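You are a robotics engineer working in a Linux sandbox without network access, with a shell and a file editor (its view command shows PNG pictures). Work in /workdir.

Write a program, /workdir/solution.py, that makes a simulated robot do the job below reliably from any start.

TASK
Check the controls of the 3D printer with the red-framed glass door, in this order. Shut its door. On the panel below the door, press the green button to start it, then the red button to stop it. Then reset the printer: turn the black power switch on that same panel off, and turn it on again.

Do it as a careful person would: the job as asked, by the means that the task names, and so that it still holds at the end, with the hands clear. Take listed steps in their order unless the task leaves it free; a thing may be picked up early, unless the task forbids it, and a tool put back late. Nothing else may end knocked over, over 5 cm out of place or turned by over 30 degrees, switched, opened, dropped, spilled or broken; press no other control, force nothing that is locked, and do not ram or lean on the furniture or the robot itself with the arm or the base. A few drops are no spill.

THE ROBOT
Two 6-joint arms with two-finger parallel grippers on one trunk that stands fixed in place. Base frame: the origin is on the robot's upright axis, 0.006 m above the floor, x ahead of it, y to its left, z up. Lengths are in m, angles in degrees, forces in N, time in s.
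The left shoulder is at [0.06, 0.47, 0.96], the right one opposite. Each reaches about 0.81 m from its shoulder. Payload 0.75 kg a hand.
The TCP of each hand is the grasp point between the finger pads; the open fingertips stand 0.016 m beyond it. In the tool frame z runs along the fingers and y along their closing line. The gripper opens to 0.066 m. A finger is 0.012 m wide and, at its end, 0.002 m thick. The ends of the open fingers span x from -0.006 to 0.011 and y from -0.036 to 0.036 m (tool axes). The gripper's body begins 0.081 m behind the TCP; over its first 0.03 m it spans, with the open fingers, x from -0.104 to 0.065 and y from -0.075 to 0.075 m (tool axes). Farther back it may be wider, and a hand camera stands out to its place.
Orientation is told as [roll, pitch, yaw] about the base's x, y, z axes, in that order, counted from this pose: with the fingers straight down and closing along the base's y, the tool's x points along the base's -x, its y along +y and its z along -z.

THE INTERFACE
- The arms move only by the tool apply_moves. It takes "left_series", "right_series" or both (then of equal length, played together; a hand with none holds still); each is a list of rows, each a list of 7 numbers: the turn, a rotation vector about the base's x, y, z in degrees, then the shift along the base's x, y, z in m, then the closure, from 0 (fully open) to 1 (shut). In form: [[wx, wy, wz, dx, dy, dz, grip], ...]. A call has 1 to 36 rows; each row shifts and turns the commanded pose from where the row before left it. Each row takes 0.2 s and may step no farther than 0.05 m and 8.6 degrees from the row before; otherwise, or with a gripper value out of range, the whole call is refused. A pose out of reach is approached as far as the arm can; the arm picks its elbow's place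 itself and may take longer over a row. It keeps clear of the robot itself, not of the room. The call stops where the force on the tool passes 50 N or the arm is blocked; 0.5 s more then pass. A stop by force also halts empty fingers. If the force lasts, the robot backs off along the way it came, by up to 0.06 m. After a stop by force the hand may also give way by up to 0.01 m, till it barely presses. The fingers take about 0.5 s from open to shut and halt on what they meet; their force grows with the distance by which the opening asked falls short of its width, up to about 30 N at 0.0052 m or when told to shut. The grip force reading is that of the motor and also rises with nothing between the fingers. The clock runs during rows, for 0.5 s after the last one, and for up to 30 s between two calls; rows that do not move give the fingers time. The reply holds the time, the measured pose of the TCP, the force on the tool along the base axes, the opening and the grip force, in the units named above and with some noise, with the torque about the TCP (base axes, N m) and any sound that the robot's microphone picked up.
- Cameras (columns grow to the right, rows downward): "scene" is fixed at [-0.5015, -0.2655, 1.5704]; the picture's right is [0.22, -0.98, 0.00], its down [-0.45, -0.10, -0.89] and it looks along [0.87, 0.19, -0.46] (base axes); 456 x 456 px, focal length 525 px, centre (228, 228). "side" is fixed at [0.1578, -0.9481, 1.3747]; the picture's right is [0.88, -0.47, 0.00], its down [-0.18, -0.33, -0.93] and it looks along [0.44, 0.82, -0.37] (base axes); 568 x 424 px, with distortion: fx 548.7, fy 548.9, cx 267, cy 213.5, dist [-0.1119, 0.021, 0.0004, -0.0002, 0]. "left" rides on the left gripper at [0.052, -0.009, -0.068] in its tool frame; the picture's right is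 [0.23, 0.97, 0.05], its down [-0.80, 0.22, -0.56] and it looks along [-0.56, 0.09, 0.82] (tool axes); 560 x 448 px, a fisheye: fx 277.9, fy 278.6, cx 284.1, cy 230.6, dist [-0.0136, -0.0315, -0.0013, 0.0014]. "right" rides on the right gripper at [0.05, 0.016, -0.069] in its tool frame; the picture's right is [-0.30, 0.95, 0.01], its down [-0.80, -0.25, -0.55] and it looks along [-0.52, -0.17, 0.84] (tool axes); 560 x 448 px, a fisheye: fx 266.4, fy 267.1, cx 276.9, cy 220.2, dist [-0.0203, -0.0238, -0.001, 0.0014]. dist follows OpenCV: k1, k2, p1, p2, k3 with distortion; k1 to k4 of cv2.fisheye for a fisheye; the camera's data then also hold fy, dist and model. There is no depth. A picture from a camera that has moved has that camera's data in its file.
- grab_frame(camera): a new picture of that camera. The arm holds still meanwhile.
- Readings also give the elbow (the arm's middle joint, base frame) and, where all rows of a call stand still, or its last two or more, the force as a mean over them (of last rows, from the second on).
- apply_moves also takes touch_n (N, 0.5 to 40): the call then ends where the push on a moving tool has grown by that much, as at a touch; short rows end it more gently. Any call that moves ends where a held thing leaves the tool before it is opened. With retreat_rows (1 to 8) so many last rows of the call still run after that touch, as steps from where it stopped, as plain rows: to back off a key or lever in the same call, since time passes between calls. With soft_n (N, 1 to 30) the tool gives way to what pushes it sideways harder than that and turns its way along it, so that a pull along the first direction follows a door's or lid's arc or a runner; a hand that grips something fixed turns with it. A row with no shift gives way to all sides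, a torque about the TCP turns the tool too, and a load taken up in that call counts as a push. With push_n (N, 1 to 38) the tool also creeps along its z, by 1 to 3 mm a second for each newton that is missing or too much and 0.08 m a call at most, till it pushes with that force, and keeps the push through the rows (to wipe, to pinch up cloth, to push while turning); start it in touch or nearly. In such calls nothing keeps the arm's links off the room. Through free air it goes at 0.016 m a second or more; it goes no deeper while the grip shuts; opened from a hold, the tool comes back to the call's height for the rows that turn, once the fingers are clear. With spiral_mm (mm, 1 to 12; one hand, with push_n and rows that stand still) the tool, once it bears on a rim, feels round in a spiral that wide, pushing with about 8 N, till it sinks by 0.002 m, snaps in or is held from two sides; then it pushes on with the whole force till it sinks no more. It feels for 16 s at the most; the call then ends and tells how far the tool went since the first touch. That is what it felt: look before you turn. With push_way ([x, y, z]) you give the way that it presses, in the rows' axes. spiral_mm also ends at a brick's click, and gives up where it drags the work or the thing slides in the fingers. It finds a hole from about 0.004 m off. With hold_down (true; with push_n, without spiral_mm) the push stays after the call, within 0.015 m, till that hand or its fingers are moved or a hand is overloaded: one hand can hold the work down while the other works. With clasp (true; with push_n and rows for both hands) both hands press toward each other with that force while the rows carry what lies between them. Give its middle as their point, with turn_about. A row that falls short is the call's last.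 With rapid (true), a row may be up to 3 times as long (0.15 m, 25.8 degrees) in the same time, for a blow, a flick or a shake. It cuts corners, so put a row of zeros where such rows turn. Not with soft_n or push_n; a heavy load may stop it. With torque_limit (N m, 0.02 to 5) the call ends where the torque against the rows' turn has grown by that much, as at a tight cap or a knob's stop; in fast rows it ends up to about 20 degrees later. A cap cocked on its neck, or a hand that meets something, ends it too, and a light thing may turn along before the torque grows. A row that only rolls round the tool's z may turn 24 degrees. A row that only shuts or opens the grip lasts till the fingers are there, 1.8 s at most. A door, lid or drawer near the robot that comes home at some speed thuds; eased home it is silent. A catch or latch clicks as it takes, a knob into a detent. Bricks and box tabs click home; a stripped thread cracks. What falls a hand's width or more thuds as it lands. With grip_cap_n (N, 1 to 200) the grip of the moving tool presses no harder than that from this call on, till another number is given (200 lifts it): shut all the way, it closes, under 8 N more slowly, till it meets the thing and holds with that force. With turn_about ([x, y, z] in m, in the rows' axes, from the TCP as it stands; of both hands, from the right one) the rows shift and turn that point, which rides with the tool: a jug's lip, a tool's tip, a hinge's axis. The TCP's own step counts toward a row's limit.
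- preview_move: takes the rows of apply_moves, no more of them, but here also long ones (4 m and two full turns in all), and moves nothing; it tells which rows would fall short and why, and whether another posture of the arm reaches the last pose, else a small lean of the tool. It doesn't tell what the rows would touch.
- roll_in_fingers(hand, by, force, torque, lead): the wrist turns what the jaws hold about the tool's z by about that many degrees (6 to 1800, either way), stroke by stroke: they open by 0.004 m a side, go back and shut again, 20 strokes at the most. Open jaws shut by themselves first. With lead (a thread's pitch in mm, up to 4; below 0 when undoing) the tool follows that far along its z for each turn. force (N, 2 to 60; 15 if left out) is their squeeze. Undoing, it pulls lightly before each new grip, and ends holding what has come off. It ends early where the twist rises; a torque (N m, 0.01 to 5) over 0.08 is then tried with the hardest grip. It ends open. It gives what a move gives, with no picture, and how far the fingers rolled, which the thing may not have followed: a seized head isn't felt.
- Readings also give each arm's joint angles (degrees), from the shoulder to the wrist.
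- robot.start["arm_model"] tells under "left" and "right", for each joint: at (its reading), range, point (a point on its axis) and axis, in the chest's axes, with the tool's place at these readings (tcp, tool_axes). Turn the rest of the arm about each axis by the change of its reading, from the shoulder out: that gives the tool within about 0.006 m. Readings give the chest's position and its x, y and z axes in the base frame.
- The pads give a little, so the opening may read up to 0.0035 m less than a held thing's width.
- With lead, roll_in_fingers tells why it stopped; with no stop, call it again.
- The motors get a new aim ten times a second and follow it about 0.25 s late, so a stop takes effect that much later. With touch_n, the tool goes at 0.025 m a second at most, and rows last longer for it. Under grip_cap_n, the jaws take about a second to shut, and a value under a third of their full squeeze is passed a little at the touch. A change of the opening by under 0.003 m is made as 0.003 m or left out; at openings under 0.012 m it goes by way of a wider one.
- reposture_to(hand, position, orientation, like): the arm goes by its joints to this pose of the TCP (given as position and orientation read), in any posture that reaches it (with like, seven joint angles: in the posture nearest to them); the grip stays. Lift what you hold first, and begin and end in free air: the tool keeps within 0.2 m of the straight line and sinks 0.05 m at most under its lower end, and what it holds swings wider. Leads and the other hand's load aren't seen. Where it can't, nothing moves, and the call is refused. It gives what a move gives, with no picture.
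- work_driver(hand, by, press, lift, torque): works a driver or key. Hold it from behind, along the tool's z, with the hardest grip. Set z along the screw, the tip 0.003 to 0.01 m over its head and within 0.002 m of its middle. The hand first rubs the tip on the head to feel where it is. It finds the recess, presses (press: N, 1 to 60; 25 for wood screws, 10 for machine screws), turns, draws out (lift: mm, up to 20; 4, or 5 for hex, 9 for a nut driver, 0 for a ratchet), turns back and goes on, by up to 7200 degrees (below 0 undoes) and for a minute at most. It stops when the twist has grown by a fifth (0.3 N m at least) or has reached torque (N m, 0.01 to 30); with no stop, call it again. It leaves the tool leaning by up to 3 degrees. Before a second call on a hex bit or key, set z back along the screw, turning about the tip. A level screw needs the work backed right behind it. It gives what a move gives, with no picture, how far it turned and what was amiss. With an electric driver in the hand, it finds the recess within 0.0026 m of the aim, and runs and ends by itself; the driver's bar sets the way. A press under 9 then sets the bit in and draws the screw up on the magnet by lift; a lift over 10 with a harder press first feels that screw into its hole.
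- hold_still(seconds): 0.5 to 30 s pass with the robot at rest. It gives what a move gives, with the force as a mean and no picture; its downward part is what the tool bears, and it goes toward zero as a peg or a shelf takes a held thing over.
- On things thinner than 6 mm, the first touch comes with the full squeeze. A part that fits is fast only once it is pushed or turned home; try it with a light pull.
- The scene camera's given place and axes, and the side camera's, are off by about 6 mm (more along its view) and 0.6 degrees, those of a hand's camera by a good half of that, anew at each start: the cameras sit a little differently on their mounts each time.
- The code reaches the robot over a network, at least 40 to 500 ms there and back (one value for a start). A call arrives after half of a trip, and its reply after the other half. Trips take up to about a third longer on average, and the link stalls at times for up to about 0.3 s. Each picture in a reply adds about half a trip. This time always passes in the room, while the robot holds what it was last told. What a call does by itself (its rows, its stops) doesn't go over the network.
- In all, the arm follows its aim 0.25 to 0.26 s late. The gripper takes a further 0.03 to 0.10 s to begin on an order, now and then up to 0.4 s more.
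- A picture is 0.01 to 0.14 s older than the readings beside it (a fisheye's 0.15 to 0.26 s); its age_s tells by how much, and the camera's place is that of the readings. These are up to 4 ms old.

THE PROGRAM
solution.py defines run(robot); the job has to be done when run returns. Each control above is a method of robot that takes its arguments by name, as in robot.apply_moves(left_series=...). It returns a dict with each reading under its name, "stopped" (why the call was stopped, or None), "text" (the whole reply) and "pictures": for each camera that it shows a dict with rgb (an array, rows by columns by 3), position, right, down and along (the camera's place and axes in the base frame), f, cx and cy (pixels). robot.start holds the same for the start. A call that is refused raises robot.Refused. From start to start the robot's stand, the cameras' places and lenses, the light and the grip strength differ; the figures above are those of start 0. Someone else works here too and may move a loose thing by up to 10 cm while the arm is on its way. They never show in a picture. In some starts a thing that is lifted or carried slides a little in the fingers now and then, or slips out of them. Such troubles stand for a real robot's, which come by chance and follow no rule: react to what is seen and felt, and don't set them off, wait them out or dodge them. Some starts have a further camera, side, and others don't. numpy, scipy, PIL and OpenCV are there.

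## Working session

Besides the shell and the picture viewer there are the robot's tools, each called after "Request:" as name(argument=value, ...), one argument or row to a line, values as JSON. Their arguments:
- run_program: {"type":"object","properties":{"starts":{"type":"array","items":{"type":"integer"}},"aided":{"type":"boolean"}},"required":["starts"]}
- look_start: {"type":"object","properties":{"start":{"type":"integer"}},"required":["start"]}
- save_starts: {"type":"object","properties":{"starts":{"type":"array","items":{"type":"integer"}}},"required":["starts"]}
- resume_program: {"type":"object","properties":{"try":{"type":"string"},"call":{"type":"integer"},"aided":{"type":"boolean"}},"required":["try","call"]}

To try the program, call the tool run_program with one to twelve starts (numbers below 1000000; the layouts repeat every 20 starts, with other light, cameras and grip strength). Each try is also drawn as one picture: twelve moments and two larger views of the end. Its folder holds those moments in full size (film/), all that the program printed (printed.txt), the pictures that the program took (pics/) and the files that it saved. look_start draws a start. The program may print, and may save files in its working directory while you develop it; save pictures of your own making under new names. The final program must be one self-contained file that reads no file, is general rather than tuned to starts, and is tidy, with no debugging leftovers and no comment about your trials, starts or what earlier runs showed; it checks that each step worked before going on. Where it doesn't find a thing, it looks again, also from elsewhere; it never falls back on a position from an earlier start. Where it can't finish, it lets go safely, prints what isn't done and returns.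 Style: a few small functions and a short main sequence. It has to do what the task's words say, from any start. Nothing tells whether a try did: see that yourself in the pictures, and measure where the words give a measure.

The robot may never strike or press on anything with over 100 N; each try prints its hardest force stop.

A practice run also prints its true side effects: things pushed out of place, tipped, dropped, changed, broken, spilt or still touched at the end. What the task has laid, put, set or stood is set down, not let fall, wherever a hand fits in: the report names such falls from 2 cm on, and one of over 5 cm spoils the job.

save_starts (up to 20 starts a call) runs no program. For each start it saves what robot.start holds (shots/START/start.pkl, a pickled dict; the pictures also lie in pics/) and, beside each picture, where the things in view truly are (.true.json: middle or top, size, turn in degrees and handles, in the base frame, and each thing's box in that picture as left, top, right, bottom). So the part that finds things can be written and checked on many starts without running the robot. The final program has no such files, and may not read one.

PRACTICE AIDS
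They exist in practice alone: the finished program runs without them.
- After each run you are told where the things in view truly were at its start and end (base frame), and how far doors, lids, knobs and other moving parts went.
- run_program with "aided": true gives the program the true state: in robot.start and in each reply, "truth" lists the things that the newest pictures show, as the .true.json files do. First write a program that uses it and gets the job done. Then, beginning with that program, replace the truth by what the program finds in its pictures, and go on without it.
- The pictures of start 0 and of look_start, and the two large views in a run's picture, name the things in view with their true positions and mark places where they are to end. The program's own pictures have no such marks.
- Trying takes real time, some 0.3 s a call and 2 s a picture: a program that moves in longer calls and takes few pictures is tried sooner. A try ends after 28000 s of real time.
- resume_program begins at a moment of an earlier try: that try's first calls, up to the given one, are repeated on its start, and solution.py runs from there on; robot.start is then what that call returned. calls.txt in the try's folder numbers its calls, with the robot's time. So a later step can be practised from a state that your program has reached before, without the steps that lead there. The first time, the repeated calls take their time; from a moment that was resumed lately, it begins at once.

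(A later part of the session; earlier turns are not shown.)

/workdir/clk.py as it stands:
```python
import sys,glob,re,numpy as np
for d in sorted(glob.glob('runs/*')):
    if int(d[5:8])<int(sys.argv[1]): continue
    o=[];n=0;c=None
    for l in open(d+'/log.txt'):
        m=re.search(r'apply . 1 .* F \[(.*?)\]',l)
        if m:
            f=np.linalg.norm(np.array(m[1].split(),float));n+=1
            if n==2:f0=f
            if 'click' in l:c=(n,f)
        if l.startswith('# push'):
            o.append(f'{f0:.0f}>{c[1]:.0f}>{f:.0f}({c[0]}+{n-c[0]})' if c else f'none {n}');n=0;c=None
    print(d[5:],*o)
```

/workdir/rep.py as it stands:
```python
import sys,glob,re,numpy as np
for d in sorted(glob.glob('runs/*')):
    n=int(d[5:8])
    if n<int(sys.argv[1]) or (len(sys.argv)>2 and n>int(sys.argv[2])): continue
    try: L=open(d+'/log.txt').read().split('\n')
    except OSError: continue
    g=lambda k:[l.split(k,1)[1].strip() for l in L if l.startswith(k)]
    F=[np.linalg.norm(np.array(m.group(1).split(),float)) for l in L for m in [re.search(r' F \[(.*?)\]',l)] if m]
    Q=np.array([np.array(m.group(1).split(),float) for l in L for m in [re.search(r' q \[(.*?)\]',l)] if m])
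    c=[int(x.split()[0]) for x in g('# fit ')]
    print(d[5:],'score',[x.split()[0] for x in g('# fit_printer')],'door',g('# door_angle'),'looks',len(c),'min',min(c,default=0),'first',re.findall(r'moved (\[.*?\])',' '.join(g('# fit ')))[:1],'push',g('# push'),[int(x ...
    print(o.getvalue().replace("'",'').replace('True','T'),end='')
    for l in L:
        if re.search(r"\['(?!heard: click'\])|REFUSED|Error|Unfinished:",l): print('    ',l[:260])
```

Request:
run_program(
  starts=[17,20,21,24,27,28,29,31,36,38],
)

```text
start 17: the program ran to its end; ended at 94 s after 42 calls; force stops 0; side effects: none; picture: runs/013_start17/film.png
truly, at the start (base frame, m): test printer door middle [0.399, 0.235, 1.099], turned to 89.2 degrees (shut 0.0, open 110.0); test printer print cube button middle [0.604, 0.015, 0.872], slid to -0.0 (shut 0.0, open 0.004); test printer stop button middle [0.602, -0.052, 0.872], slid to -0.0 (shut 0.0, open 0.004); test printer power switch middle [0.591, -0.12, 0.872], turned to 90.0 degrees (shut 0.0, open 90.0)
truly, at the end (base frame, m): test printer door middle [0.591, 0.021, 1.099], turned to 7.1 degrees (shut 0.0, open 110.0); test printer print cube button middle [0.604, 0.015, 0.872], slid to -0.0 (shut 0.0, open 0.004); test printer stop button middle [0.602, -0.052, 0.872], slid to -0.0 (shut 0.0, open 0.004); test printer power switch middle [0.591, -0.12, 0.872], turned to 90.0 degrees (shut 0.0, open 90.0); build plate middle [0.803, 0.015, 0.968], turned 88.0 degrees
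truly, parts that move: test printer door turns from 0 (shut) to 110 (open) degrees: 89.2 at the start, 7.1 to 89.2 on the way, 7.1 at the end; test printer print cube button slides from 0 (shut) to 4 (open) mm: -0 at the start, -0 to -0 on the way, -0 at the end; test printer stop button slides from 0 (shut) to 4 (open) mm: -0 at the start, -0 to -0 on the way, -0 at the end; test printer power switch turns from 0 (shut) to 90 (open) degrees: 90 at the start, 90 to 90 on the way, 90 at the end; test printer print head slides from 0 (shut) to 260 (open) mm: 0 at the start, 0 to 0 on the way, 0 at the end
FAILED KeyError('right_orientation')

start 20: the program ran to its end; ended at 100 s after 45 calls; force stops 0; side effects: none; picture: runs/013_start20/film.png
truly, at the start (base frame, m): test printer door middle [0.447, -0.051, 1.091], turned to 90.1 degrees (shut 0.0, open 110.0); test printer print cube button middle [0.666, -0.26, 0.864], slid to -0.0 (shut 0.0, open 0.004); test printer stop button middle [0.668, -0.328, 0.864], slid to -0.0 (shut 0.0, open 0.004); test printer power switch middle [0.662, -0.396, 0.864], turned to 90.0 degrees (shut 0.0, open 90.0); viewing booth lamp dial middle [0.636, 0.58, 1.269], turned to 0.0 degrees (shut 0.0, open 150.0)
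truly, at the end (base frame, m): test printer door middle [0.636, -0.254, 1.091], turned to 11.4 degrees (shut 0.0, open 110.0); test printer print cube button middle [0.666, -0.26, 0.864], slid to -0.0 (shut 0.0, open 0.004); test printer stop button middle [0.668, -0.328, 0.864], slid to -0.0 (shut 0.0, open 0.004); test printer power switch middle [0.662, -0.396, 0.864], turned to 90.0 degrees (shut 0.0, open 90.0); viewing booth lamp dial middle [0.636, 0.58, 1.269], turned to 0.0 degrees (shut 0.0, open 150.0); build plate middle [0.865, -0.247, 0.96], turned 92.0 degrees; filament spool middle [0.807, -0.73, 0.847], turned 49.0 degrees
truly, parts that move: test printer door turns from 0 (shut) to 110 (open) degrees: 90.1 at the start, 5.6 to 90.1 on the way, 11.4 at the end; test printer print cube button slides from 0 (shut) to 4 (open) mm: -0 at the start, -0 to -0 on the way, -0 at the end; test printer stop button slides from 0 (shut) to 4 (open) mm: -0 at the start, -0 to -0 on the way, -0 at the end; test printer power switch turns from 0 (shut) to 90 (open) degrees: 90 at the start, 90 to 90 on the way, 90 at the end; viewing booth lamp dial turns from 0 (shut) to 150 (open) degrees: 0 at the start, 0 to 0 on the way, 0 at the end; test printer print head slides from 0 (shut) to 260 (open) mm: 0 at the start, 0 to 0 on the way, 0 at the end
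FAILED KeyError('right_orientation')

start 21: the program ran to its end; ended at 101 s after 41 calls; force stops 0; side effects: none; picture: runs/013_start21/film.png
truly, at the start (base frame, m): test printer door middle [0.313, 0.151, 1.093], turned to 91.2 degrees (shut 0.0, open 110.0); test printer print cube button middle [0.524, -0.072, 0.865], slid to -0.0 (shut 0.0, open 0.004); test printer stop button middle [0.523, -0.139, 0.865], slid to -0.0 (shut 0.0, open 0.004); test printer power switch middle [0.514, -0.207, 0.865], turned to 90.0 degrees (shut 0.0, open 90.0)
truly, at the end (base frame, m): test printer door middle [0.512, -0.067, 1.093], turned to 6.7 degrees (shut 0.0, open 110.0); test printer print cube button middle [0.524, -0.072, 0.865], slid to -0.0 (shut 0.0, open 0.004); test printer stop button middle [0.523, -0.139, 0.865], slid to -0.0 (shut 0.0, open 0.004); test printer power switch middle [0.514, -0.207, 0.865], turned to 90.0 degrees (shut 0.0, open 90.0); build plate middle [0.723, -0.067, 0.962], turned 89.0 degrees
truly, parts that move: test printer door turns from 0 (shut) to 110 (open) degrees: 91.2 at the start, 6.7 to 91.2 on the way, 6.7 at the end; test printer print cube button slides from 0 (shut) to 4 (open) mm: -0 at the start, -0 to -0 on the way, -0 at the end; test printer stop button slides from 0 (shut) to 4 (open) mm: -0 at the start, -0 to -0 on the way, -0 at the end; test printer power switch turns from 0 (shut) to 90 (open) degrees: 90 at the start, 90 to 90 on the way, 90 at the end; test printer print head slides from 0 (shut) to 260 (open) mm: 0 at the start, 0 to 0 on the way, 0 at the end; viewing booth lamp dial turns from 0 (shut) to 150 (open) degrees: 0 at the start, 0 to 0 on the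 way, 0 at the end
FAILED KeyError('right_orientation')

start 24: the program ran to its end; ended at 81 s after 29 calls; force stops 0; side effects: none; picture: runs/013_start24/film.png
truly, at the start (base frame, m): test printer door middle [0.544, -0.353, 1.105], turned to 63.3 degrees (shut 0.0, open 110.0); test printer print cube button middle [0.571, -0.572, 0.877], slid to -0.0 (shut 0.0, open 0.004); test printer stop button middle [0.519, -0.615, 0.877], slid to -0.0 (shut 0.0, open 0.004); test printer power switch middle [0.461, -0.651, 0.877], turned to 90.0 degrees (shut 0.0, open 90.0)
truly, at the end (base frame, m): test printer door middle [0.567, -0.56, 1.105], turned to 6.6 degrees (shut 0.0, open 110.0); test printer print cube button middle [0.571, -0.572, 0.877], slid to -0.0 (shut 0.0, open 0.004); test printer stop button middle [0.519, -0.615, 0.877], slid to -0.0 (shut 0.0, open 0.004); test printer power switch middle [0.461, -0.651, 0.877], turned to 90.0 degrees (shut 0.0, open 90.0); build plate middle [0.703, -0.721, 0.974], turned 39.0 degrees; filament spool middle [0.207, -0.954, 0.861], turned -12.0 degrees
truly, parts that move: test printer door turns from 0 (shut) to 110 (open) degrees: 63.3 at the start, 6.6 to 63.3 on the way, 6.6 at the end; test printer print cube button slides from 0 (shut) to 4 (open) mm: -0 at the start, -0 to -0 on the way, -0 at the end; test printer stop button slides from 0 (shut) to 4 (open) mm: -0 at the start, -0 to -0 on the way, -0 at the end; test printer power switch turns from 0 (shut) to 90 (open) degrees: 90 at the start, 90 to 90 on the way, 90 at the end
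FAILED KeyError('right_orientation')

start 27: the program ran to its end; ended at 101 s after 41 calls; force stops 0; side effects: none; picture: runs/013_start27/film.png
truly, at the start (base frame, m): test printer door middle [0.438, 0.139, 1.09], turned to 66.8 degrees (shut 0.0, open 110.0); test printer print cube button middle [0.631, 0.011, 0.862], slid to -0.0 (shut 0.0, open 0.004); test printer stop button middle [0.632, -0.057, 0.862], slid to -0.0 (shut 0.0, open 0.004); test printer power switch middle [0.623, -0.125, 0.862], turned to 90.0 degrees (shut 0.0, open 90.0)
truly, at the end (base frame, m): test printer door middle [0.629, 0.015, 1.09], turned to 3.9 degrees (shut 0.0, open 110.0); test printer print cube button middle [0.631, 0.011, 0.862], slid to -0.0 (shut 0.0, open 0.004); test printer stop button middle [0.632, -0.057, 0.862], slid to -0.0 (shut 0.0, open 0.004); test printer power switch middle [0.623, -0.125, 0.862], turned to 90.0 degrees (shut 0.0, open 90.0); build plate middle [0.83, 0.019, 0.959], turned 90.0 degrees; filament spool middle [0.796, -0.483, 0.846], turned 109.0 degrees
truly, parts that move: test printer door turns from 0 (shut) to 110 (open) degrees: 66.8 at the start, 3.9 to 66.8 on the way, 3.9 at the end; test printer print cube button slides from 0 (shut) to 4 (open) mm: -0 at the start, -0 to -0 on the way, -0 at the end; test printer stop button slides from 0 (shut) to 4 (open) mm: -0 at the start, -0 to -0 on the way, -0 at the end; test printer power switch turns from 0 (shut) to 90 (open) degrees: 90 at the start, 90 to 90 on the way, 90 at the end; test printer print head slides from 0 (shut) to 260 (open) mm: 0 at the start, 0 to 0 on the way, 0 at the end
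FAILED KeyError('right_orientation')

start 28: the program ran to its end; ended at 111 s after 40 calls; force stops 0; side effects: none; picture: runs/013_start28/film.png
truly, at the start (base frame, m): test printer door middle [0.431, 0.314, 1.095], turned to 108.1 degrees (shut 0.0, open 110.0); test printer print cube button middle [0.659, 0.049, 0.868], slid to -0.0 (shut 0.0, open 0.004); test printer stop button middle [0.665, -0.018, 0.868], slid to -0.0 (shut 0.0, open 0.004); test printer power switch middle [0.662, -0.087, 0.868], turned to 90.0 degrees (shut 0.0, open 90.0)
truly, at the end (base frame, m): test printer door middle [0.656, 0.053, 1.095], turned to 4.4 degrees (shut 0.0, open 110.0); test printer print cube button middle [0.659, 0.049, 0.868], slid to -0.0 (shut 0.0, open 0.004); test printer stop button middle [0.665, -0.018, 0.868], slid to -0.0 (shut 0.0, open 0.004); test printer power switch middle [0.662, -0.087, 0.868], turned to 90.0 degrees (shut 0.0, open 90.0); build plate middle [0.857, 0.073, 0.965], turned 95.0 degrees; filament spool middle [0.77, -0.451, 0.852], turned 44.0 degrees
truly, parts that move: test printer door turns from 0 (shut) to 110 (open) degrees: 108.1 at the start, 4.4 to 108.1 on the way, 4.4 at the end; test printer print cube button slides from 0 (shut) to 4 (open) mm: -0 at the start, -0 to -0 on the way, -0 at the end; test printer stop button slides from 0 (shut) to 4 (open) mm: -0 at the start, -0 to -0 on the way, -0 at the end; test printer power switch turns from 0 (shut) to 90 (open) degrees: 90 at the start, 90 to 90 on the way, 90 at the end; test printer print head slides from 0 (shut) to 260 (open) mm: 0 at the start, 0 to 0 on the way, 0 at the end
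FAILED KeyError('right_orientation')

start 29: the program ran to its end; ended at 96 s after 34 calls; force stops 0; side effects: none; picture: runs/013_start29/film.png
truly, at the start (base frame, m): test printer door middle [0.475, -0.299, 1.101], turned to 60.3 degrees (shut 0.0, open 110.0); test printer print cube button middle [0.503, -0.508, 0.874], slid to -0.0 (shut 0.0, open 0.004); test printer stop button middle [0.45, -0.55, 0.874], slid to -0.0 (shut 0.0, open 0.004); test printer power switch middle [0.391, -0.585, 0.874], turned to 90.0 degrees (shut 0.0, open 90.0)
truly, at the end (base frame, m): test printer door middle [0.498, -0.493, 1.101], turned to 7.2 degrees (shut 0.0, open 110.0); test printer print cube button middle [0.503, -0.508, 0.874], slid to -0.0 (shut 0.0, open 0.004); test printer stop button middle [0.45, -0.55, 0.874], slid to -0.0 (shut 0.0, open 0.004); test printer power switch middle [0.391, -0.585, 0.874], turned to 90.0 degrees (shut 0.0, open 90.0); build plate middle [0.632, -0.659, 0.97], turned 38.0 degrees; filament spool middle [0.165, -0.883, 0.857], turned 57.0 degrees
truly, parts that move: test printer door turns from 0 (shut) to 110 (open) degrees: 60.3 at the start, 7.2 to 60.3 on the way, 7.2 at the end; test printer print cube button slides from 0 (shut) to 4 (open) mm: -0 at the start, -0 to -0 on the way, -0 at the end; test printer stop button slides from 0 (shut) to 4 (open) mm: -0 at the start, -0 to -0 on the way, -0 at the end; test printer power switch turns from 0 (shut) to 90 (open) degrees: 90 at the start, 90 to 90 on the way, 90 at the end; test printer print head slides from 0 (shut) to 260 (open) mm: 0 at the start, 0 to 0 on the way, 0 at the end
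FAILED KeyError('right_orientation')

start 31: the program ran to its end; ended at 85 s after 30 calls; force stops 0; side effects: none; picture: runs/013_start31/film.png
truly, at the start (base frame, m): test printer door middle [0.392, 0.202, 1.095], turned to 67.0 degrees (shut 0.0, open 110.0); test printer print cube button middle [0.576, 0.059, 0.868], slid to -0.0 (shut 0.0, open 0.004); test printer stop button middle [0.572, -0.008, 0.868], slid to -0.0 (shut 0.0, open 0.004); test printer power switch middle [0.559, -0.075, 0.868], turned to 90.0 degrees (shut 0.0, open 90.0)
truly, at the end (base frame, m): test printer door middle [0.571, 0.064, 1.095], turned to 4.8 degrees (shut 0.0, open 110.0); test printer print cube button middle [0.576, 0.059, 0.868], slid to -0.0 (shut 0.0, open 0.004); test printer stop button middle [0.572, -0.008, 0.868], slid to -0.0 (shut 0.0, open 0.004); test printer power switch middle [0.559, -0.075, 0.868], turned to 90.0 degrees (shut 0.0, open 90.0); build plate middle [0.775, 0.054, 0.964], turned 86.0 degrees
truly, parts that move: test printer door turns from 0 (shut) to 110 (open) degrees: 67 at the start, 4.8 to 67 on the way, 4.8 at the end; test printer print cube button slides from 0 (shut) to 4 (open) mm: -0 at the start, -0 to -0 on the way, -0 at the end; test printer stop button slides from 0 (shut) to 4 (open) mm: -0 at the start, -0 to -0 on the way, -0 at the end; test printer power switch turns from 0 (shut) to 90 (open) degrees: 90 at the start, 90 to 90 on the way, 90 at the end; test printer print head slides from 0 (shut) to 260 (open) mm: 0 at the start, 0 to 0 on the way, 0 at the end
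FAILED KeyError('right_orientation')

start 36: the program ran to its end; ended at 76 s after 30 calls; force stops 0; side effects: none; picture: runs/013_start36/film.png
truly, at the start (base frame, m): test printer door middle [0.495, -0.173, 1.098], turned to 54.4 degrees (shut 0.0, open 110.0); test printer print cube button middle [0.57, -0.348, 0.871], slid to -0.0 (shut 0.0, open 0.004); test printer stop button middle [0.528, -0.401, 0.871], slid to -0.0 (shut 0.0, open 0.004); test printer power switch middle [0.478, -0.448, 0.871], turned to 90.0 degrees (shut 0.0, open 90.0)
truly, at the end (base frame, m): test printer door middle [0.563, -0.337, 1.098], turned to 6.7 degrees (shut 0.0, open 110.0); test printer print cube button middle [0.57, -0.348, 0.871], slid to -0.0 (shut 0.0, open 0.004); test printer stop button middle [0.528, -0.401, 0.871], slid to -0.0 (shut 0.0, open 0.004); test printer power switch middle [0.478, -0.448, 0.871], turned to 90.0 degrees (shut 0.0, open 90.0); build plate middle [0.73, -0.467, 0.967], turned 51.0 degrees; filament spool middle [0.342, -0.792, 0.854], turned -1.0 degrees
truly, parts that move: test printer door turns from 0 (shut) to 110 (open) degrees: 54.4 at the start, 6.7 to 54.4 on the way, 6.7 at the end; test printer print cube button slides from 0 (shut) to 4 (open) mm: -0 at the start, -0 to -0 on the way, -0 at the end; test printer stop button slides from 0 (shut) to 4 (open) mm: -0 at the start, -0 to -0 on the way, -0 at the end; test printer power switch turns from 0 (shut) to 90 (open) degrees: 90 at the start, 90 to 90 on the way, 90 at the end; test printer print head slides from 0 (shut) to 260 (open) mm: 0 at the start, 0 to 0 on the way, 0 at the end
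FAILED KeyError('right_orientation')

start 38: the program ran to its end; ended at 99 s after 39 calls; force stops 0; side effects: none; picture: runs/013_start38/film.png
truly, at the start (base frame, m): test printer door middle [0.383, 0.213, 1.102], turned to 84.1 degrees (shut 0.0, open 110.0); test printer print cube button middle [0.585, 0.011, 0.875], slid to -0.0 (shut 0.0, open 0.004); test printer stop button middle [0.582, -0.057, 0.875], slid to -0.0 (shut 0.0, open 0.004); test printer power switch middle [0.57, -0.124, 0.875], turned to 90.0 degrees (shut 0.0, open 90.0)
truly, at the end (base frame, m): test printer door middle [0.578, 0.015, 1.102], turned to 5.2 degrees (shut 0.0, open 110.0); test printer print cube button middle [0.585, 0.011, 0.875], slid to -0.0 (shut 0.0, open 0.004); test printer stop button middle [0.582, -0.057, 0.875], slid to -0.0 (shut 0.0, open 0.004); test printer power switch middle [0.57, -0.124, 0.875], turned to 90.0 degrees (shut 0.0, open 90.0); build plate middle [0.784, 0.009, 0.971], turned 87.0 degrees; filament spool middle [0.693, -0.486, 0.858], turned 61.0 degrees
truly, parts that move: test printer door turns from 0 (shut) to 110 (open) degrees: 84.1 at the start, 5.2 to 84.1 on the way, 5.2 at the end; test printer print cube button slides from 0 (shut) to 4 (open) mm: -0 at the start, -0 to -0 on the way, -0 at the end; test printer stop button slides from 0 (shut) to 4 (open) mm: -0 at the start, -0 to -0 on the way, -0 at the end; test printer power switch turns from 0 (shut) to 90 (open) degrees: 90 at the start, 90 to 90 on the way, 90 at the end; test printer print head slides from 0 (shut) to 260 (open) mm: 0 at the start, 0 to 0 on the way, 0 at the end
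FAILED KeyError('right_orientation')
```

```bash
cd /workdir && python3 rep.py 13; python3 clk.py 13; grep -h camera_error runs/013*/log.txt | tr '\n' ' '
```

```text
013_start17 score [117, 142] door [14.8, 7.0] looks 0 min 0 first [] push [] [] sw [] Fmax 31 elb 120.0
     RETRY Unfinished: KeyError('right_orientation')
     Traceback (most recent call last): File "solution.py", line 852, in run try: _run(Spy(robot)) ~~~~^^^^^^^^^^^^ File "solution.py", line 790, in run persist(step, panels, *target) ~~~~~~~^^^^^^^^^^^^^^^^^^^^^^^ File "solution.py", line 849, in persist _persist(
013_start20 score [135, 193] door [62.2, 11.1] looks 0 min 0 first [] push [] [] sw [] Fmax 26 elb 140.0
     RETRY Unfinished: KeyError('right_orientation')
     Traceback (most recent call last): File "solution.py", line 852, in run try: _run(Spy(robot)) ~~~~^^^^^^^^^^^^ File "solution.py", line 790, in run persist(step, panels, *target) ~~~~~~~^^^^^^^^^^^^^^^^^^^^^^^ File "solution.py", line 849, in persist _persist(
013_start21 score [129, 171] door [23.6, 7.0] looks 0 min 0 first [] push [] [] sw [] Fmax 31 elb 141.0
     RETRY Unfinished: KeyError('right_orientation')
     Traceback (most recent call last): File "solution.py", line 852, in run try: _run(Spy(robot)) ~~~~^^^^^^^^^^^^ File "solution.py", line 790, in run persist(step, panels, *target) ~~~~~~~^^^^^^^^^^^^^^^^^^^^^^^ File "solution.py", line 849, in persist _persist(
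013_start24 score [111, 176] door [6.1] looks 0 min 0 first [] push [] [] sw [] Fmax 24 elb 158.0
     RETRY Unfinished: KeyError('right_orientation')
     Traceback (most recent call last): File "solution.py", line 852, in run try: _run(Spy(robot)) ~~~~^^^^^^^^^^^^ File "solution.py", line 790, in run persist(step, panels, *target) ~~~~~~~^^^^^^^^^^^^^^^^^^^^^^^ File "solution.py", line 849, in persist _persist(
013_start27 score [115, 144] door [18.5, 4.4] looks 0 min 0 first [] push [] [] sw [] Fmax 29 elb 111.0
     RETRY Unfinished: KeyError('right_orientation')
     Traceback (most recent call last): File "solution.py", line 852, in run try: _run(Spy(robot)) ~~~~^^^^^^^^^^^^ File "solution.py", line 790, in run persist(step, panels, *target) ~~~~~~~^^^^^^^^^^^^^^^^^^^^^^^ File "solution.py", line 849, in persist _persist(
013_start28 score [121, 156] door [20.2, 4.9] looks 0 min 0 first [] push [] [] sw [] Fmax 34 elb 118.0
     RETRY Unfinished: KeyError('right_orientation')
     Traceback (most recent call last): File "solution.py", line 852, in run try: _run(Spy(robot)) ~~~~^^^^^^^^^^^^ File "solution.py", line 790, in run persist(step, panels, *target) ~~~~~~~^^^^^^^^^^^^^^^^^^^^^^^ File "solution.py", line 849, in persist _persist(
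013_start29 score [149, 215] door [6.3] looks 0 min 0 first [] push [] [] sw [] Fmax 25 elb 162.0
     RETRY Unfinished: KeyError('right_orientation')
     Traceback (most recent call last): File "solution.py", line 852, in run try: _run(Spy(robot)) ~~~~^^^^^^^^^^^^ File "solution.py", line 790, in run persist(step, panels, *target) ~~~~~~~^^^^^^^^^^^^^^^^^^^^^^^ File "solution.py", line 849, in persist _persist(
013_start31 score [119, 141] door [4.0] looks 0 min 0 first [] push [] [] sw [] Fmax 32 elb 120.0
     RETRY Unfinished: KeyError('right_orientation')
     Traceback (most recent call last): File "solution.py", line 852, in run try: _run(Spy(robot)) ~~~~^^^^^^^^^^^^ File "solution.py", line 790, in run persist(step, panels, *target) ~~~~~~~^^^^^^^^^^^^^^^^^^^^^^^ File "solution.py", line 849, in persist _persist(
013_start36 score [137, 208] door [6.0] looks 0 min 0 first [] push [] [] sw [] Fmax 27 elb 146.0
     RETRY Unfinished: KeyError('right_orientation')
     Traceback (most recent call last): File "solution.py", line 852, in run try: _run(Spy(robot)) ~~~~^^^^^^^^^^^^ File "solution.py", line 790, in run persist(step, panels, *target) ~~~~~~~^^^^^^^^^^^^^^^^^^^^^^^ File "solution.py", line 849, in persist _persist(
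013_start38 score [144, 174] door [15.8, 4.5] looks 0 min 0 first [] push [] [] sw [] Fmax 35 elb 118.0
     RETRY Unfinished: KeyError('right_orientation')
     Traceback (most recent call last): File "solution.py", line 852, in run try: _run(Spy(robot)) ~~~~^^^^^^^^^^^^ File "solution.py", line 790, in run persist(step, panels, *target) ~~~~~~~^^^^^^^^^^^^^^^^^^^^^^^ File "solution.py", line 849, in persist _persist(
013_start17
013_start20
013_start21
013_start24
013_start27
013_start28
013_start29
013_start31
013_start36
013_start38
Traceback (most recent call last): File "solution.py", line 852, in run try: _run(Spy(robot)) ~~~~^^^^^^^^^^^^ File "solution.py", line 790, in run persist(step, panels, *target) ~~~~~~~^^^^^^^^^^^^^^^^^^^^^^^ File "solution.py", line 849, in persist _persist(st, *a) ~~~~~~~~^^^^^^^^ File "solution.py", line 770, in persist step(panels, *target) ~~~~^^^^^^^^^^^^^^^^^ File "solution.py", line 847, in st try: step(*a) ~~~~^^^^ File "solution.py", line 822, in g r = f(*a, **k); say(' #', name, *fmt(r, *a)); return r File "solution.py", line 704, in shut_door panel, attitude = line_up(panels, DOOR_RAIL) ~~~~~~~^^^^^^^^^^^^^^^^^^^ File "solution.py", line 650, in line_up face_panel(panel, point) ~~~~~~~~~~^^^^^^^^^^^^^^ File "solution.py", line 822, in g r = f(*a, **k); say(' #', name, *fmt(r, *a)); return r File "solution.py", line 629, in face_panel panel.faced = panel.calibrate() and panel.look(doubt=0.02) ~~~~~~~~~~~~~~~^^ File "solution.py", line 833, in cal r = _cal(p); say('# camera_error', p.camera_shift * 1000, [round(m(p.camera_shift[None])[0]) for m in p.finger_matchers].__repr__().strip('[]')); return r File "solution.py", line 478, in calibrate self.finger_matchers.append(finger_matcher(self.arm, self.arm.snapshot())) ~~~~~~~~~~~~~~^^^^^^^^^^^^^^^^^^^^^^^^^^^^^^^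 File "solution.py", line 448, in finger_matcher tip, axes = arm.pose() ~~~~~~~~^^ File "solution.py", line 275, in pose axes = Rotation.from_euler("xyz", self.read("orientation"), degrees=True).as_matrix() @ FINGERS_DOWN ~~~~~~~~~^^^^^^^^^^^^^^^ File "solution.py", line 268, in read return np.array(self.reply[f"{self.side}_{name}"]) ~~~~~~~~~~^^^^^^^^^^^^^^^^^^^^^^^ KeyError: 'right_orientation' Traceback (most recent call last): File "solution.py", line 852, in run try: _run(Spy(robot)) ~~~~^^^^^^^^^^^^ File "solution.py", line 790, in run persist(step, panels, *target) ~~~~~~~^^^^^^^^^^^^^^^^^^^^^^^ File "solution.py", line 849, in persist _persist(st, *a) ~~~~~~~~^^^^^^^^ File "solution.py", line 770, in persist step(panels, *target) ~~~~^^^^^^^^^^^^^^^^^ File "solution.py", line 847, in st try: step(*a) ~~~~^^^^ File "solution.py", line 822, in g r = f(*a, **k); say(' #', name, *fmt(r, *a)); return r File "solution.py", line 704, in shut_door panel, attitude = line_up(panels, DOOR_RAIL) ~~~~~~~^^^^^^^^^^^^^^^^^^^ File "solution.py", line 650, in line_up face_panel(panel, point) ~~~~~~~~~~^^^^^^^^^^^^^^ File "solution.py", line 822, in g r = f(*a, **k); say(' #', name, *fmt(r, *a)); return r File "solution.py", line 629, in face_panel panel.faced = panel.calibrate() and panel.look(doubt=0.02) ~~~~~~~~~~~~~~~^^ File "solution.py", line 833, in cal r = _cal(p); say('# camera_error', p.camera_shift * 1000, [round(m(p.camera_shift[None])[0]) for m in p.finger_matchers].__repr__().strip('[]')); return r File "solution.py", line 478, in calibrate self.finger_matchers.append(finger_matcher(self.arm, self.arm.snapshot())) ~~~~~~~~~~~~~~^^^^^^^^^^^^^^^^^^^^^^^^^^^^^^^ File "solution.py", line 448, in finger_matcher tip, axes = arm.pose() ~~~~~~~~^^ File "solution.py", line 275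, in pose axes = Rotation.from_euler("xyz", self.read("orientation"), degrees=True).as_matrix() @ FINGERS_DOWN ~~~~~~~~~^^^^^^^^^^^^^^^ File "solution.py", line 268, in read return np.array(self.reply[f"{self.side}_{name}"]) ~~~~~~~~~~^^^^^^^^^^^^^^^^^^^^^^^ KeyError: 'right_orientation' Traceback (most recent call last): File "solution.py", line 852, in run try: _run(Spy(robot)) ~~~~^^^^^^^^^^^^ File "solution.py", line 790, in run persist(step, panels, *target) ~~~~~~~^^^^^^^^^^^^^^^^^^^^^^^ File "solution.py", line 849, in persist _persist(st, *a) ~~~~~~~~^^^^^^^^ File "solution.py", line 770, in persist step(panels, *target) ~~~~^^^^^^^^^^^^^^^^^ File "solution.py", line 847, in st try: step(*a) ~~~~^^^^ File "solution.py", line 822, in g r = f(*a, **k); say(' #', name, *fmt(r, *a)); return r File "solution.py", line 704, in shut_door panel, attitude = line_up(panels, DOOR_RAIL) ~~~~~~~^^^^^^^^^^^^^^^^^^^ File "solution.py", line 650, in line_up face_panel(panel, point) ~~~~~~~~~~^^^^^^^^^^^^^^ File "solution.py", line 822, in g r = f(*a, **k); say(' #', name, *fmt(r, *a)); return r File "solution.py", line 629, in face_panel panel.faced = panel.calibrate() and panel.look(doubt=0.02) ~~~~~~~~~~~~~~~^^ File "solution.py", line 833, in cal r = _cal(p); say('# camera_error', p.camera_shift * 1000, [round(m(p.camera_shift[None])[0]) for m in p.finger_matchers].__repr__().strip('[]')); return r File "solution.py", line 478, in calibrate self.finger_matchers.append(finger_matcher(self.arm, self.arm.snapshot())) ~~~~~~~~~~~~~~^^^^^^^^^^^^^^^^^^^^^^^^^^^^^^^ File "solution.py", line 448, in finger_matcher tip, axes = arm.pose() ~~~~~~~~^^ File "solution.py", line 275, in pose axes = Rotation.from_euler("xyz", self.read("orientation"), degrees=True).as_matrix() @ FINGERS_DOWN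 ~~~~~~~~~^^^^^^^^^^^^^^^ File "solution.py", line 268, in read return np.array(self.reply[f"{self.side}_{name}"]) ~~~~~~~~~~^^^^^^^^^^^^^^^^^^^^^^^ KeyError: 'right_orientation' Traceback (most recent call last): File "solution.py", line 852, in run try: _run(Spy(robot)) ~~~~^^^^^^^^^^^^ File "solution.py", line 790, in run persist(step, panels, *target) ~~~~~~~^^^^^^^^^^^^^^^^^^^^^^^ File "solution.py", line 849, in persist _persist(st, *a) ~~~~~~~~^^^^^^^^ File "solution.py", line 770, in persist step(panels, *target) ~~~~^^^^^^^^^^^^^^^^^ File "solution.py", line 847, in st try: step(*a) ~~~~^^^^ File "solution.py", line 822, in g r = f(*a, **k); say(' #', name, *fmt(r, *a)); return r File "solution.py", line 704, in shut_door panel, attitude = line_up(panels, DOOR_RAIL) ~~~~~~~^^^^^^^^^^^^^^^^^^^ File "solution.py", line 650, in line_up face_panel(panel, point) ~~~~~~~~~~^^^^^^^^^^^^^^ File "solution.py", line 822, in g r = f(*a, **k); say(' #', name, *fmt(r, *a)); return r File "solution.py", line 629, in face_panel panel.faced = panel.calibrate() and panel.look(doubt=0.02) ~~~~~~~~~~~~~~~^^ File "solution.py", line 833, in cal r = _cal(p); say('# camera_error', p.camera_shift * 1000, [round(m(p.camera_shift[None])[0]) for m in p.finger_matchers].__repr__().strip('[]')); return r File "solution.py", line 478, in calibrate self.finger_matchers.append(finger_matcher(self.arm, self.arm.snapshot())) ~~~~~~~~~~~~~~^^^^^^^^^^^^^^^^^^^^^^^^^^^^^^^ File "solution.py", line 448, in finger_matcher tip, axes = arm.pose() ~~~~~~~~^^ File "solution.py", line 275, in pose axes = Rotation.from_euler("xyz", self.read("orientation"), degrees=True).as_matrix() @ FINGERS_DOWN ~~~~~~~~~^^^^^^^^^^^^^^^ File "solution.py", line 268, in read return np.array(self.reply[f"{self.side}_{name}"])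 ~~~~~~~~~~^^^^^^^^^^^^^^^^^^^^^^^ KeyError: 'right_orientation' Traceback (most recent call last): File "solution.py", line 852, in run try: _run(Spy(robot)) ~~~~^^^^^^^^^^^^ File "solution.py", line 790, in run persist(step, panels, *target) ~~~~~~~^^^^^^^^^^^^^^^^^^^^^^^ File "solution.py", line 849, in persist _persist(st, *a) ~~~~~~~~^^^^^^^^ File "solution.py", line 770, in persist step(panels, *target) ~~~~^^^^^^^^^^^^^^^^^ File "solution.py", line 847, in st try: step(*a) ~~~~^^^^ File "solution.py", line 822, in g r = f(*a, **k); say(' #', name, *fmt(r, *a)); return r File "solution.py", line 704, in shut_door panel, attitude = line_up(panels, DOOR_RAIL) ~~~~~~~^^^^^^^^^^^^^^^^^^^ File "solution.py", line 650, in line_up face_panel(panel, point) ~~~~~~~~~~^^^^^^^^^^^^^^ File "solution.py", line 822, in g r = f(*a, **k); say(' #', name, *fmt(r, *a)); return r File "solution.py", line 629, in face_panel panel.faced = panel.calibrate() and panel.look(doubt=0.02) ~~~~~~~~~~~~~~~^^ File "solution.py", line 833, in cal r = _cal(p); say('# camera_error', p.camera_shift * 1000, [round(m(p.camera_shift[None])[0]) for m in p.finger_matchers].__repr__().strip('[]')); return r File "solution.py", line 478, in calibrate self.finger_matchers.append(finger_matcher(self.arm, self.arm.snapshot())) ~~~~~~~~~~~~~~^^^^^^^^^^^^^^^^^^^^^^^^^^^^^^^ File "solution.py", line 448, in finger_matcher tip, axes = arm.pose() ~~~~~~~~^^ File "solution.py", line 275, in pose axes = Rotation.from_euler("xyz", self.read("orientation"), degrees=True).as_matrix() @ FINGERS_DOWN ~~~~~~~~~^^^^^^^^^^^^^^^ File "solution.py", line 268, in read return np.array(self.reply[f"{self.side}_{name}"]) ~~~~~~~~~~^^^^^^^^^^^^^^^^^^^^^^^ KeyError: 'right_orientation' Traceback (most recent call last): File "solution.py",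 line 852, in run try: _run(Spy(robot)) ~~~~^^^^^^^^^^^^ File "solution.py", line 790, in run persist(step, panels, *target) ~~~~~~~^^^^^^^^^^^^^^^^^^^^^^^ File "solution.py", line 849, in persist _persist(st, *a) ~~~~~~~~^^^^^^^^ File "solution.py", line 770, in persist step(panels, *target) ~~~~^^^^^^^^^^^^^^^^^ File "solution.py", line 847, in st try: step(*a) ~~~~^^^^ File "solution.py", line 822, in g r = f(*a, **k); say(' #', name, *fmt(r, *a)); return r File "solution.py", line 704, in shut_door panel, attitude = line_up(panels, DOOR_RAIL) ~~~~~~~^^^^^^^^^^^^^^^^^^^ File "solution.py", line 650, in line_up face_panel(panel, point) ~~~~~~~~~~^^^^^^^^^^^^^^ File "solution.py", line 822, in g r = f(*a, **k); say(' #', name, *fmt(r, *a)); return r File "solution.py", line 629, in face_panel panel.faced = panel.calibrate() and panel.look(doubt=0.02) ~~~~~~~~~~~~~~~^^ File "solution.py", line 833, in cal r = _cal(p); say('# camera_error', p.camera_shift * 1000, [round(m(p.camera_shift[None])[0]) for m in p.finger_matchers].__repr__().strip('[]')); return r File "solution.py", line 478, in calibrate self.finger_matchers.append(finger_matcher(self.arm, self.arm.snapshot())) ~~~~~~~~~~~~~~^^^^^^^^^^^^^^^^^^^^^^^^^^^^^^^ File "solution.py", line 448, in finger_matcher tip, axes = arm.pose() ~~~~~~~~^^ File "solution.py", line 275, in pose axes = Rotation.from_euler("xyz", self.read("orientation"), degrees=True).as_matrix() @ FINGERS_DOWN ~~~~~~~~~^^^^^^^^^^^^^^^ File "solution.py", line 268, in read return np.array(self.reply[f"{self.side}_{name}"]) ~~~~~~~~~~^^^^^^^^^^^^^^^^^^^^^^^ KeyError: 'right_orientation' Traceback (most recent call last): File "solution.py", line 852, in run try: _run(Spy(robot)) ~~~~^^^^^^^^^^^^ File "solution.py", line 790, in run persist(step, panels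, *target) ~~~~~~~^^^^^^^^^^^^^^^^^^^^^^^ File "solution.py", line 849, in persist _persist(st, *a) ~~~~~~~~^^^^^^^^ File "solution.py", line 770, in persist step(panels, *target) ~~~~^^^^^^^^^^^^^^^^^ File "solution.py", line 847, in st try: step(*a) ~~~~^^^^ File "solution.py", line 822, in g r = f(*a, **k); say(' #', name, *fmt(r, *a)); return r File "solution.py", line 704, in shut_door panel, attitude = line_up(panels, DOOR_RAIL) ~~~~~~~^^^^^^^^^^^^^^^^^^^ File "solution.py", line 650, in line_up face_panel(panel, point) ~~~~~~~~~~^^^^^^^^^^^^^^ File "solution.py", line 822, in g r = f(*a, **k); say(' #', name, *fmt(r, *a)); return r File "solution.py", line 629, in face_panel panel.faced = panel.calibrate() and panel.look(doubt=0.02) ~~~~~~~~~~~~~~~^^ File "solution.py", line 833, in cal r = _cal(p); say('# camera_error', p.camera_shift * 1000, [round(m(p.camera_shift[None])[0]) for m in p.finger_matchers].__repr__().strip('[]')); return r File "solution.py", line 478, in calibrate self.finger_matchers.append(finger_matcher(self.arm, self.arm.snapshot())) ~~~~~~~~~~~~~~^^^^^^^^^^^^^^^^^^^^^^^^^^^^^^^ File "solution.py", line 448, in finger_matcher tip, axes = arm.pose() ~~~~~~~~^^ File "solution.py", line 275, in pose axes = Rotation.from_euler("xyz", self.read("orientation"), degrees=True).as_matrix() @ FINGERS_DOWN ~~~~~~~~~^^^^^^^^^^^^^^^ File "solution.py", line 268, in read return np.array(self.reply[f"{self.side}_{name}"]) ~~~~~~~~~~^^^^^^^^^^^^^^^^^^^^^^^ KeyError: 'right_orientation' Traceback (most recent call last): File "solution.py", line 852, in run try: _run(Spy(robot)) ~~~~^^^^^^^^^^^^ File "solution.py", line 790, in run persist(step, panels, *target) ~~~~~~~^^^^^^^^^^^^^^^^^^^^^^^ File "solution.py", line 849, in persist _persist(st, *a) ~~~~~~~~^^^^^^^^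 File "solution.py", line 770, in persist step(panels, *target) ~~~~^^^^^^^^^^^^^^^^^ File "solution.py", line 847, in st try: step(*a) ~~~~^^^^ File "solution.py", line 822, in g r = f(*a, **k); say(' #', name, *fmt(r, *a)); return r File "solution.py", line 704, in shut_door panel, attitude = line_up(panels, DOOR_RAIL) ~~~~~~~^^^^^^^^^^^^^^^^^^^ File "solution.py", line 650, in line_up face_panel(panel, point) ~~~~~~~~~~^^^^^^^^^^^^^^ File "solution.py", line 822, in g r = f(*a, **k); say(' #', name, *fmt(r, *a)); return r File "solution.py", line 629, in face_panel panel.faced = panel.calibrate() and panel.look(doubt=0.02) ~~~~~~~~~~~~~~~^^ File "solution.py", line 833, in cal r = _cal(p); say('# camera_error', p.camera_shift * 1000, [round(m(p.camera_shift[None])[0]) for m in p.finger_matchers].__repr__().strip('[]')); return r File "solution.py", line 478, in calibrate self.finger_matchers.append(finger_matcher(self.arm, self.arm.snapshot())) ~~~~~~~~~~~~~~^^^^^^^^^^^^^^^^^^^^^^^^^^^^^^^ File "solution.py", line 448, in finger_matcher tip, axes = arm.pose() ~~~~~~~~^^ File "solution.py", line 275, in pose axes = Rotation.from_euler("xyz", self.read("orientation"), degrees=True).as_matrix() @ FINGERS_DOWN ~~~~~~~~~^^^^^^^^^^^^^^^ File "solution.py", line 268, in read return np.array(self.reply[f"{self.side}_{name}"]) ~~~~~~~~~~^^^^^^^^^^^^^^^^^^^^^^^ KeyError: 'right_orientation' Traceback (most recent call last): File "solution.py", line 852, in run try: _run(Spy(robot)) ~~~~^^^^^^^^^^^^ File "solution.py", line 790, in run persist(step, panels, *target) ~~~~~~~^^^^^^^^^^^^^^^^^^^^^^^ File "solution.py", line 849, in persist _persist(st, *a) ~~~~~~~~^^^^^^^^ File "solution.py", line 770, in persist step(panels, *target) ~~~~^^^^^^^^^^^^^^^^^ File "solution.py", line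 847, in st try: step(*a) ~~~~^^^^ File "solution.py", line 822, in g r = f(*a, **k); say(' #', name, *fmt(r, *a)); return r File "solution.py", line 704, in shut_door panel, attitude = line_up(panels, DOOR_RAIL) ~~~~~~~^^^^^^^^^^^^^^^^^^^ File "solution.py", line 650, in line_up face_panel(panel, point) ~~~~~~~~~~^^^^^^^^^^^^^^ File "solution.py", line 822, in g r = f(*a, **k); say(' #', name, *fmt(r, *a)); return r File "solution.py", line 629, in face_panel panel.faced = panel.calibrate() and panel.look(doubt=0.02) ~~~~~~~~~~~~~~~^^ File "solution.py", line 833, in cal r = _cal(p); say('# camera_error', p.camera_shift * 1000, [round(m(p.camera_shift[None])[0]) for m in p.finger_matchers].__repr__().strip('[]')); return r File "solution.py", line 478, in calibrate self.finger_matchers.append(finger_matcher(self.arm, self.arm.snapshot())) ~~~~~~~~~~~~~~^^^^^^^^^^^^^^^^^^^^^^^^^^^^^^^ File "solution.py", line 448, in finger_matcher tip, axes = arm.pose() ~~~~~~~~^^ File "solution.py", line 275, in pose axes = Rotation.from_euler("xyz", self.read("orientation"), degrees=True).as_matrix() @ FINGERS_DOWN ~~~~~~~~~^^^^^^^^^^^^^^^ File "solution.py", line 268, in read return np.array(self.reply[f"{self.side}_{name}"]) ~~~~~~~~~~^^^^^^^^^^^^^^^^^^^^^^^ KeyError: 'right_orientation' Traceback (most recent call last): File "solution.py", line 852, in run try: _run(Spy(robot)) ~~~~^^^^^^^^^^^^ File "solution.py", line 790, in run persist(step, panels, *target) ~~~~~~~^^^^^^^^^^^^^^^^^^^^^^^ File "solution.py", line 849, in persist _persist(st, *a) ~~~~~~~~^^^^^^^^ File "solution.py", line 770, in persist step(panels, *target) ~~~~^^^^^^^^^^^^^^^^^ File "solution.py", line 847, in st try: step(*a) ~~~~^^^^ File "solution.py", line 822, in g r = f(*a, **k); say(' #', name, *fmt(r,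 *a)); return r File "solution.py", line 704, in shut_door panel, attitude = line_up(panels, DOOR_RAIL) ~~~~~~~^^^^^^^^^^^^^^^^^^^ File "solution.py", line 650, in line_up face_panel(panel, point) ~~~~~~~~~~^^^^^^^^^^^^^^ File "solution.py", line 822, in g r = f(*a, **k); say(' #', name, *fmt(r, *a)); return r File "solution.py", line 629, in face_panel panel.faced = panel.calibrate() and panel.look(doubt=0.02) ~~~~~~~~~~~~~~~^^ File "solution.py", line 833, in cal r = _cal(p); say('# camera_error', p.camera_shift * 1000, [round(m(p.camera_shift[None])[0]) for m in p.finger_matchers].__repr__().strip('[]')); return r File "solution.py", line 478, in calibrate self.finger_matchers.append(finger_matcher(self.arm, self.arm.snapshot())) ~~~~~~~~~~~~~~^^^^^^^^^^^^^^^^^^^^^^^^^^^^^^^ File "solution.py", line 448, in finger_matcher tip, axes = arm.pose() ~~~~~~~~^^ File "solution.py", line 275, in pose axes = Rotation.from_euler("xyz", self.read("orientation"), degrees=True).as_matrix() @ FINGERS_DOWN ~~~~~~~~~^^^^^^^^^^^^^^^ File "solution.py", line 268, in read return np.array(self.reply[f"{self.side}_{name}"]) ~~~~~~~~~~^^^^^^^^^^^^^^^^^^^^^^^ KeyError: 'right_orientation' 
```

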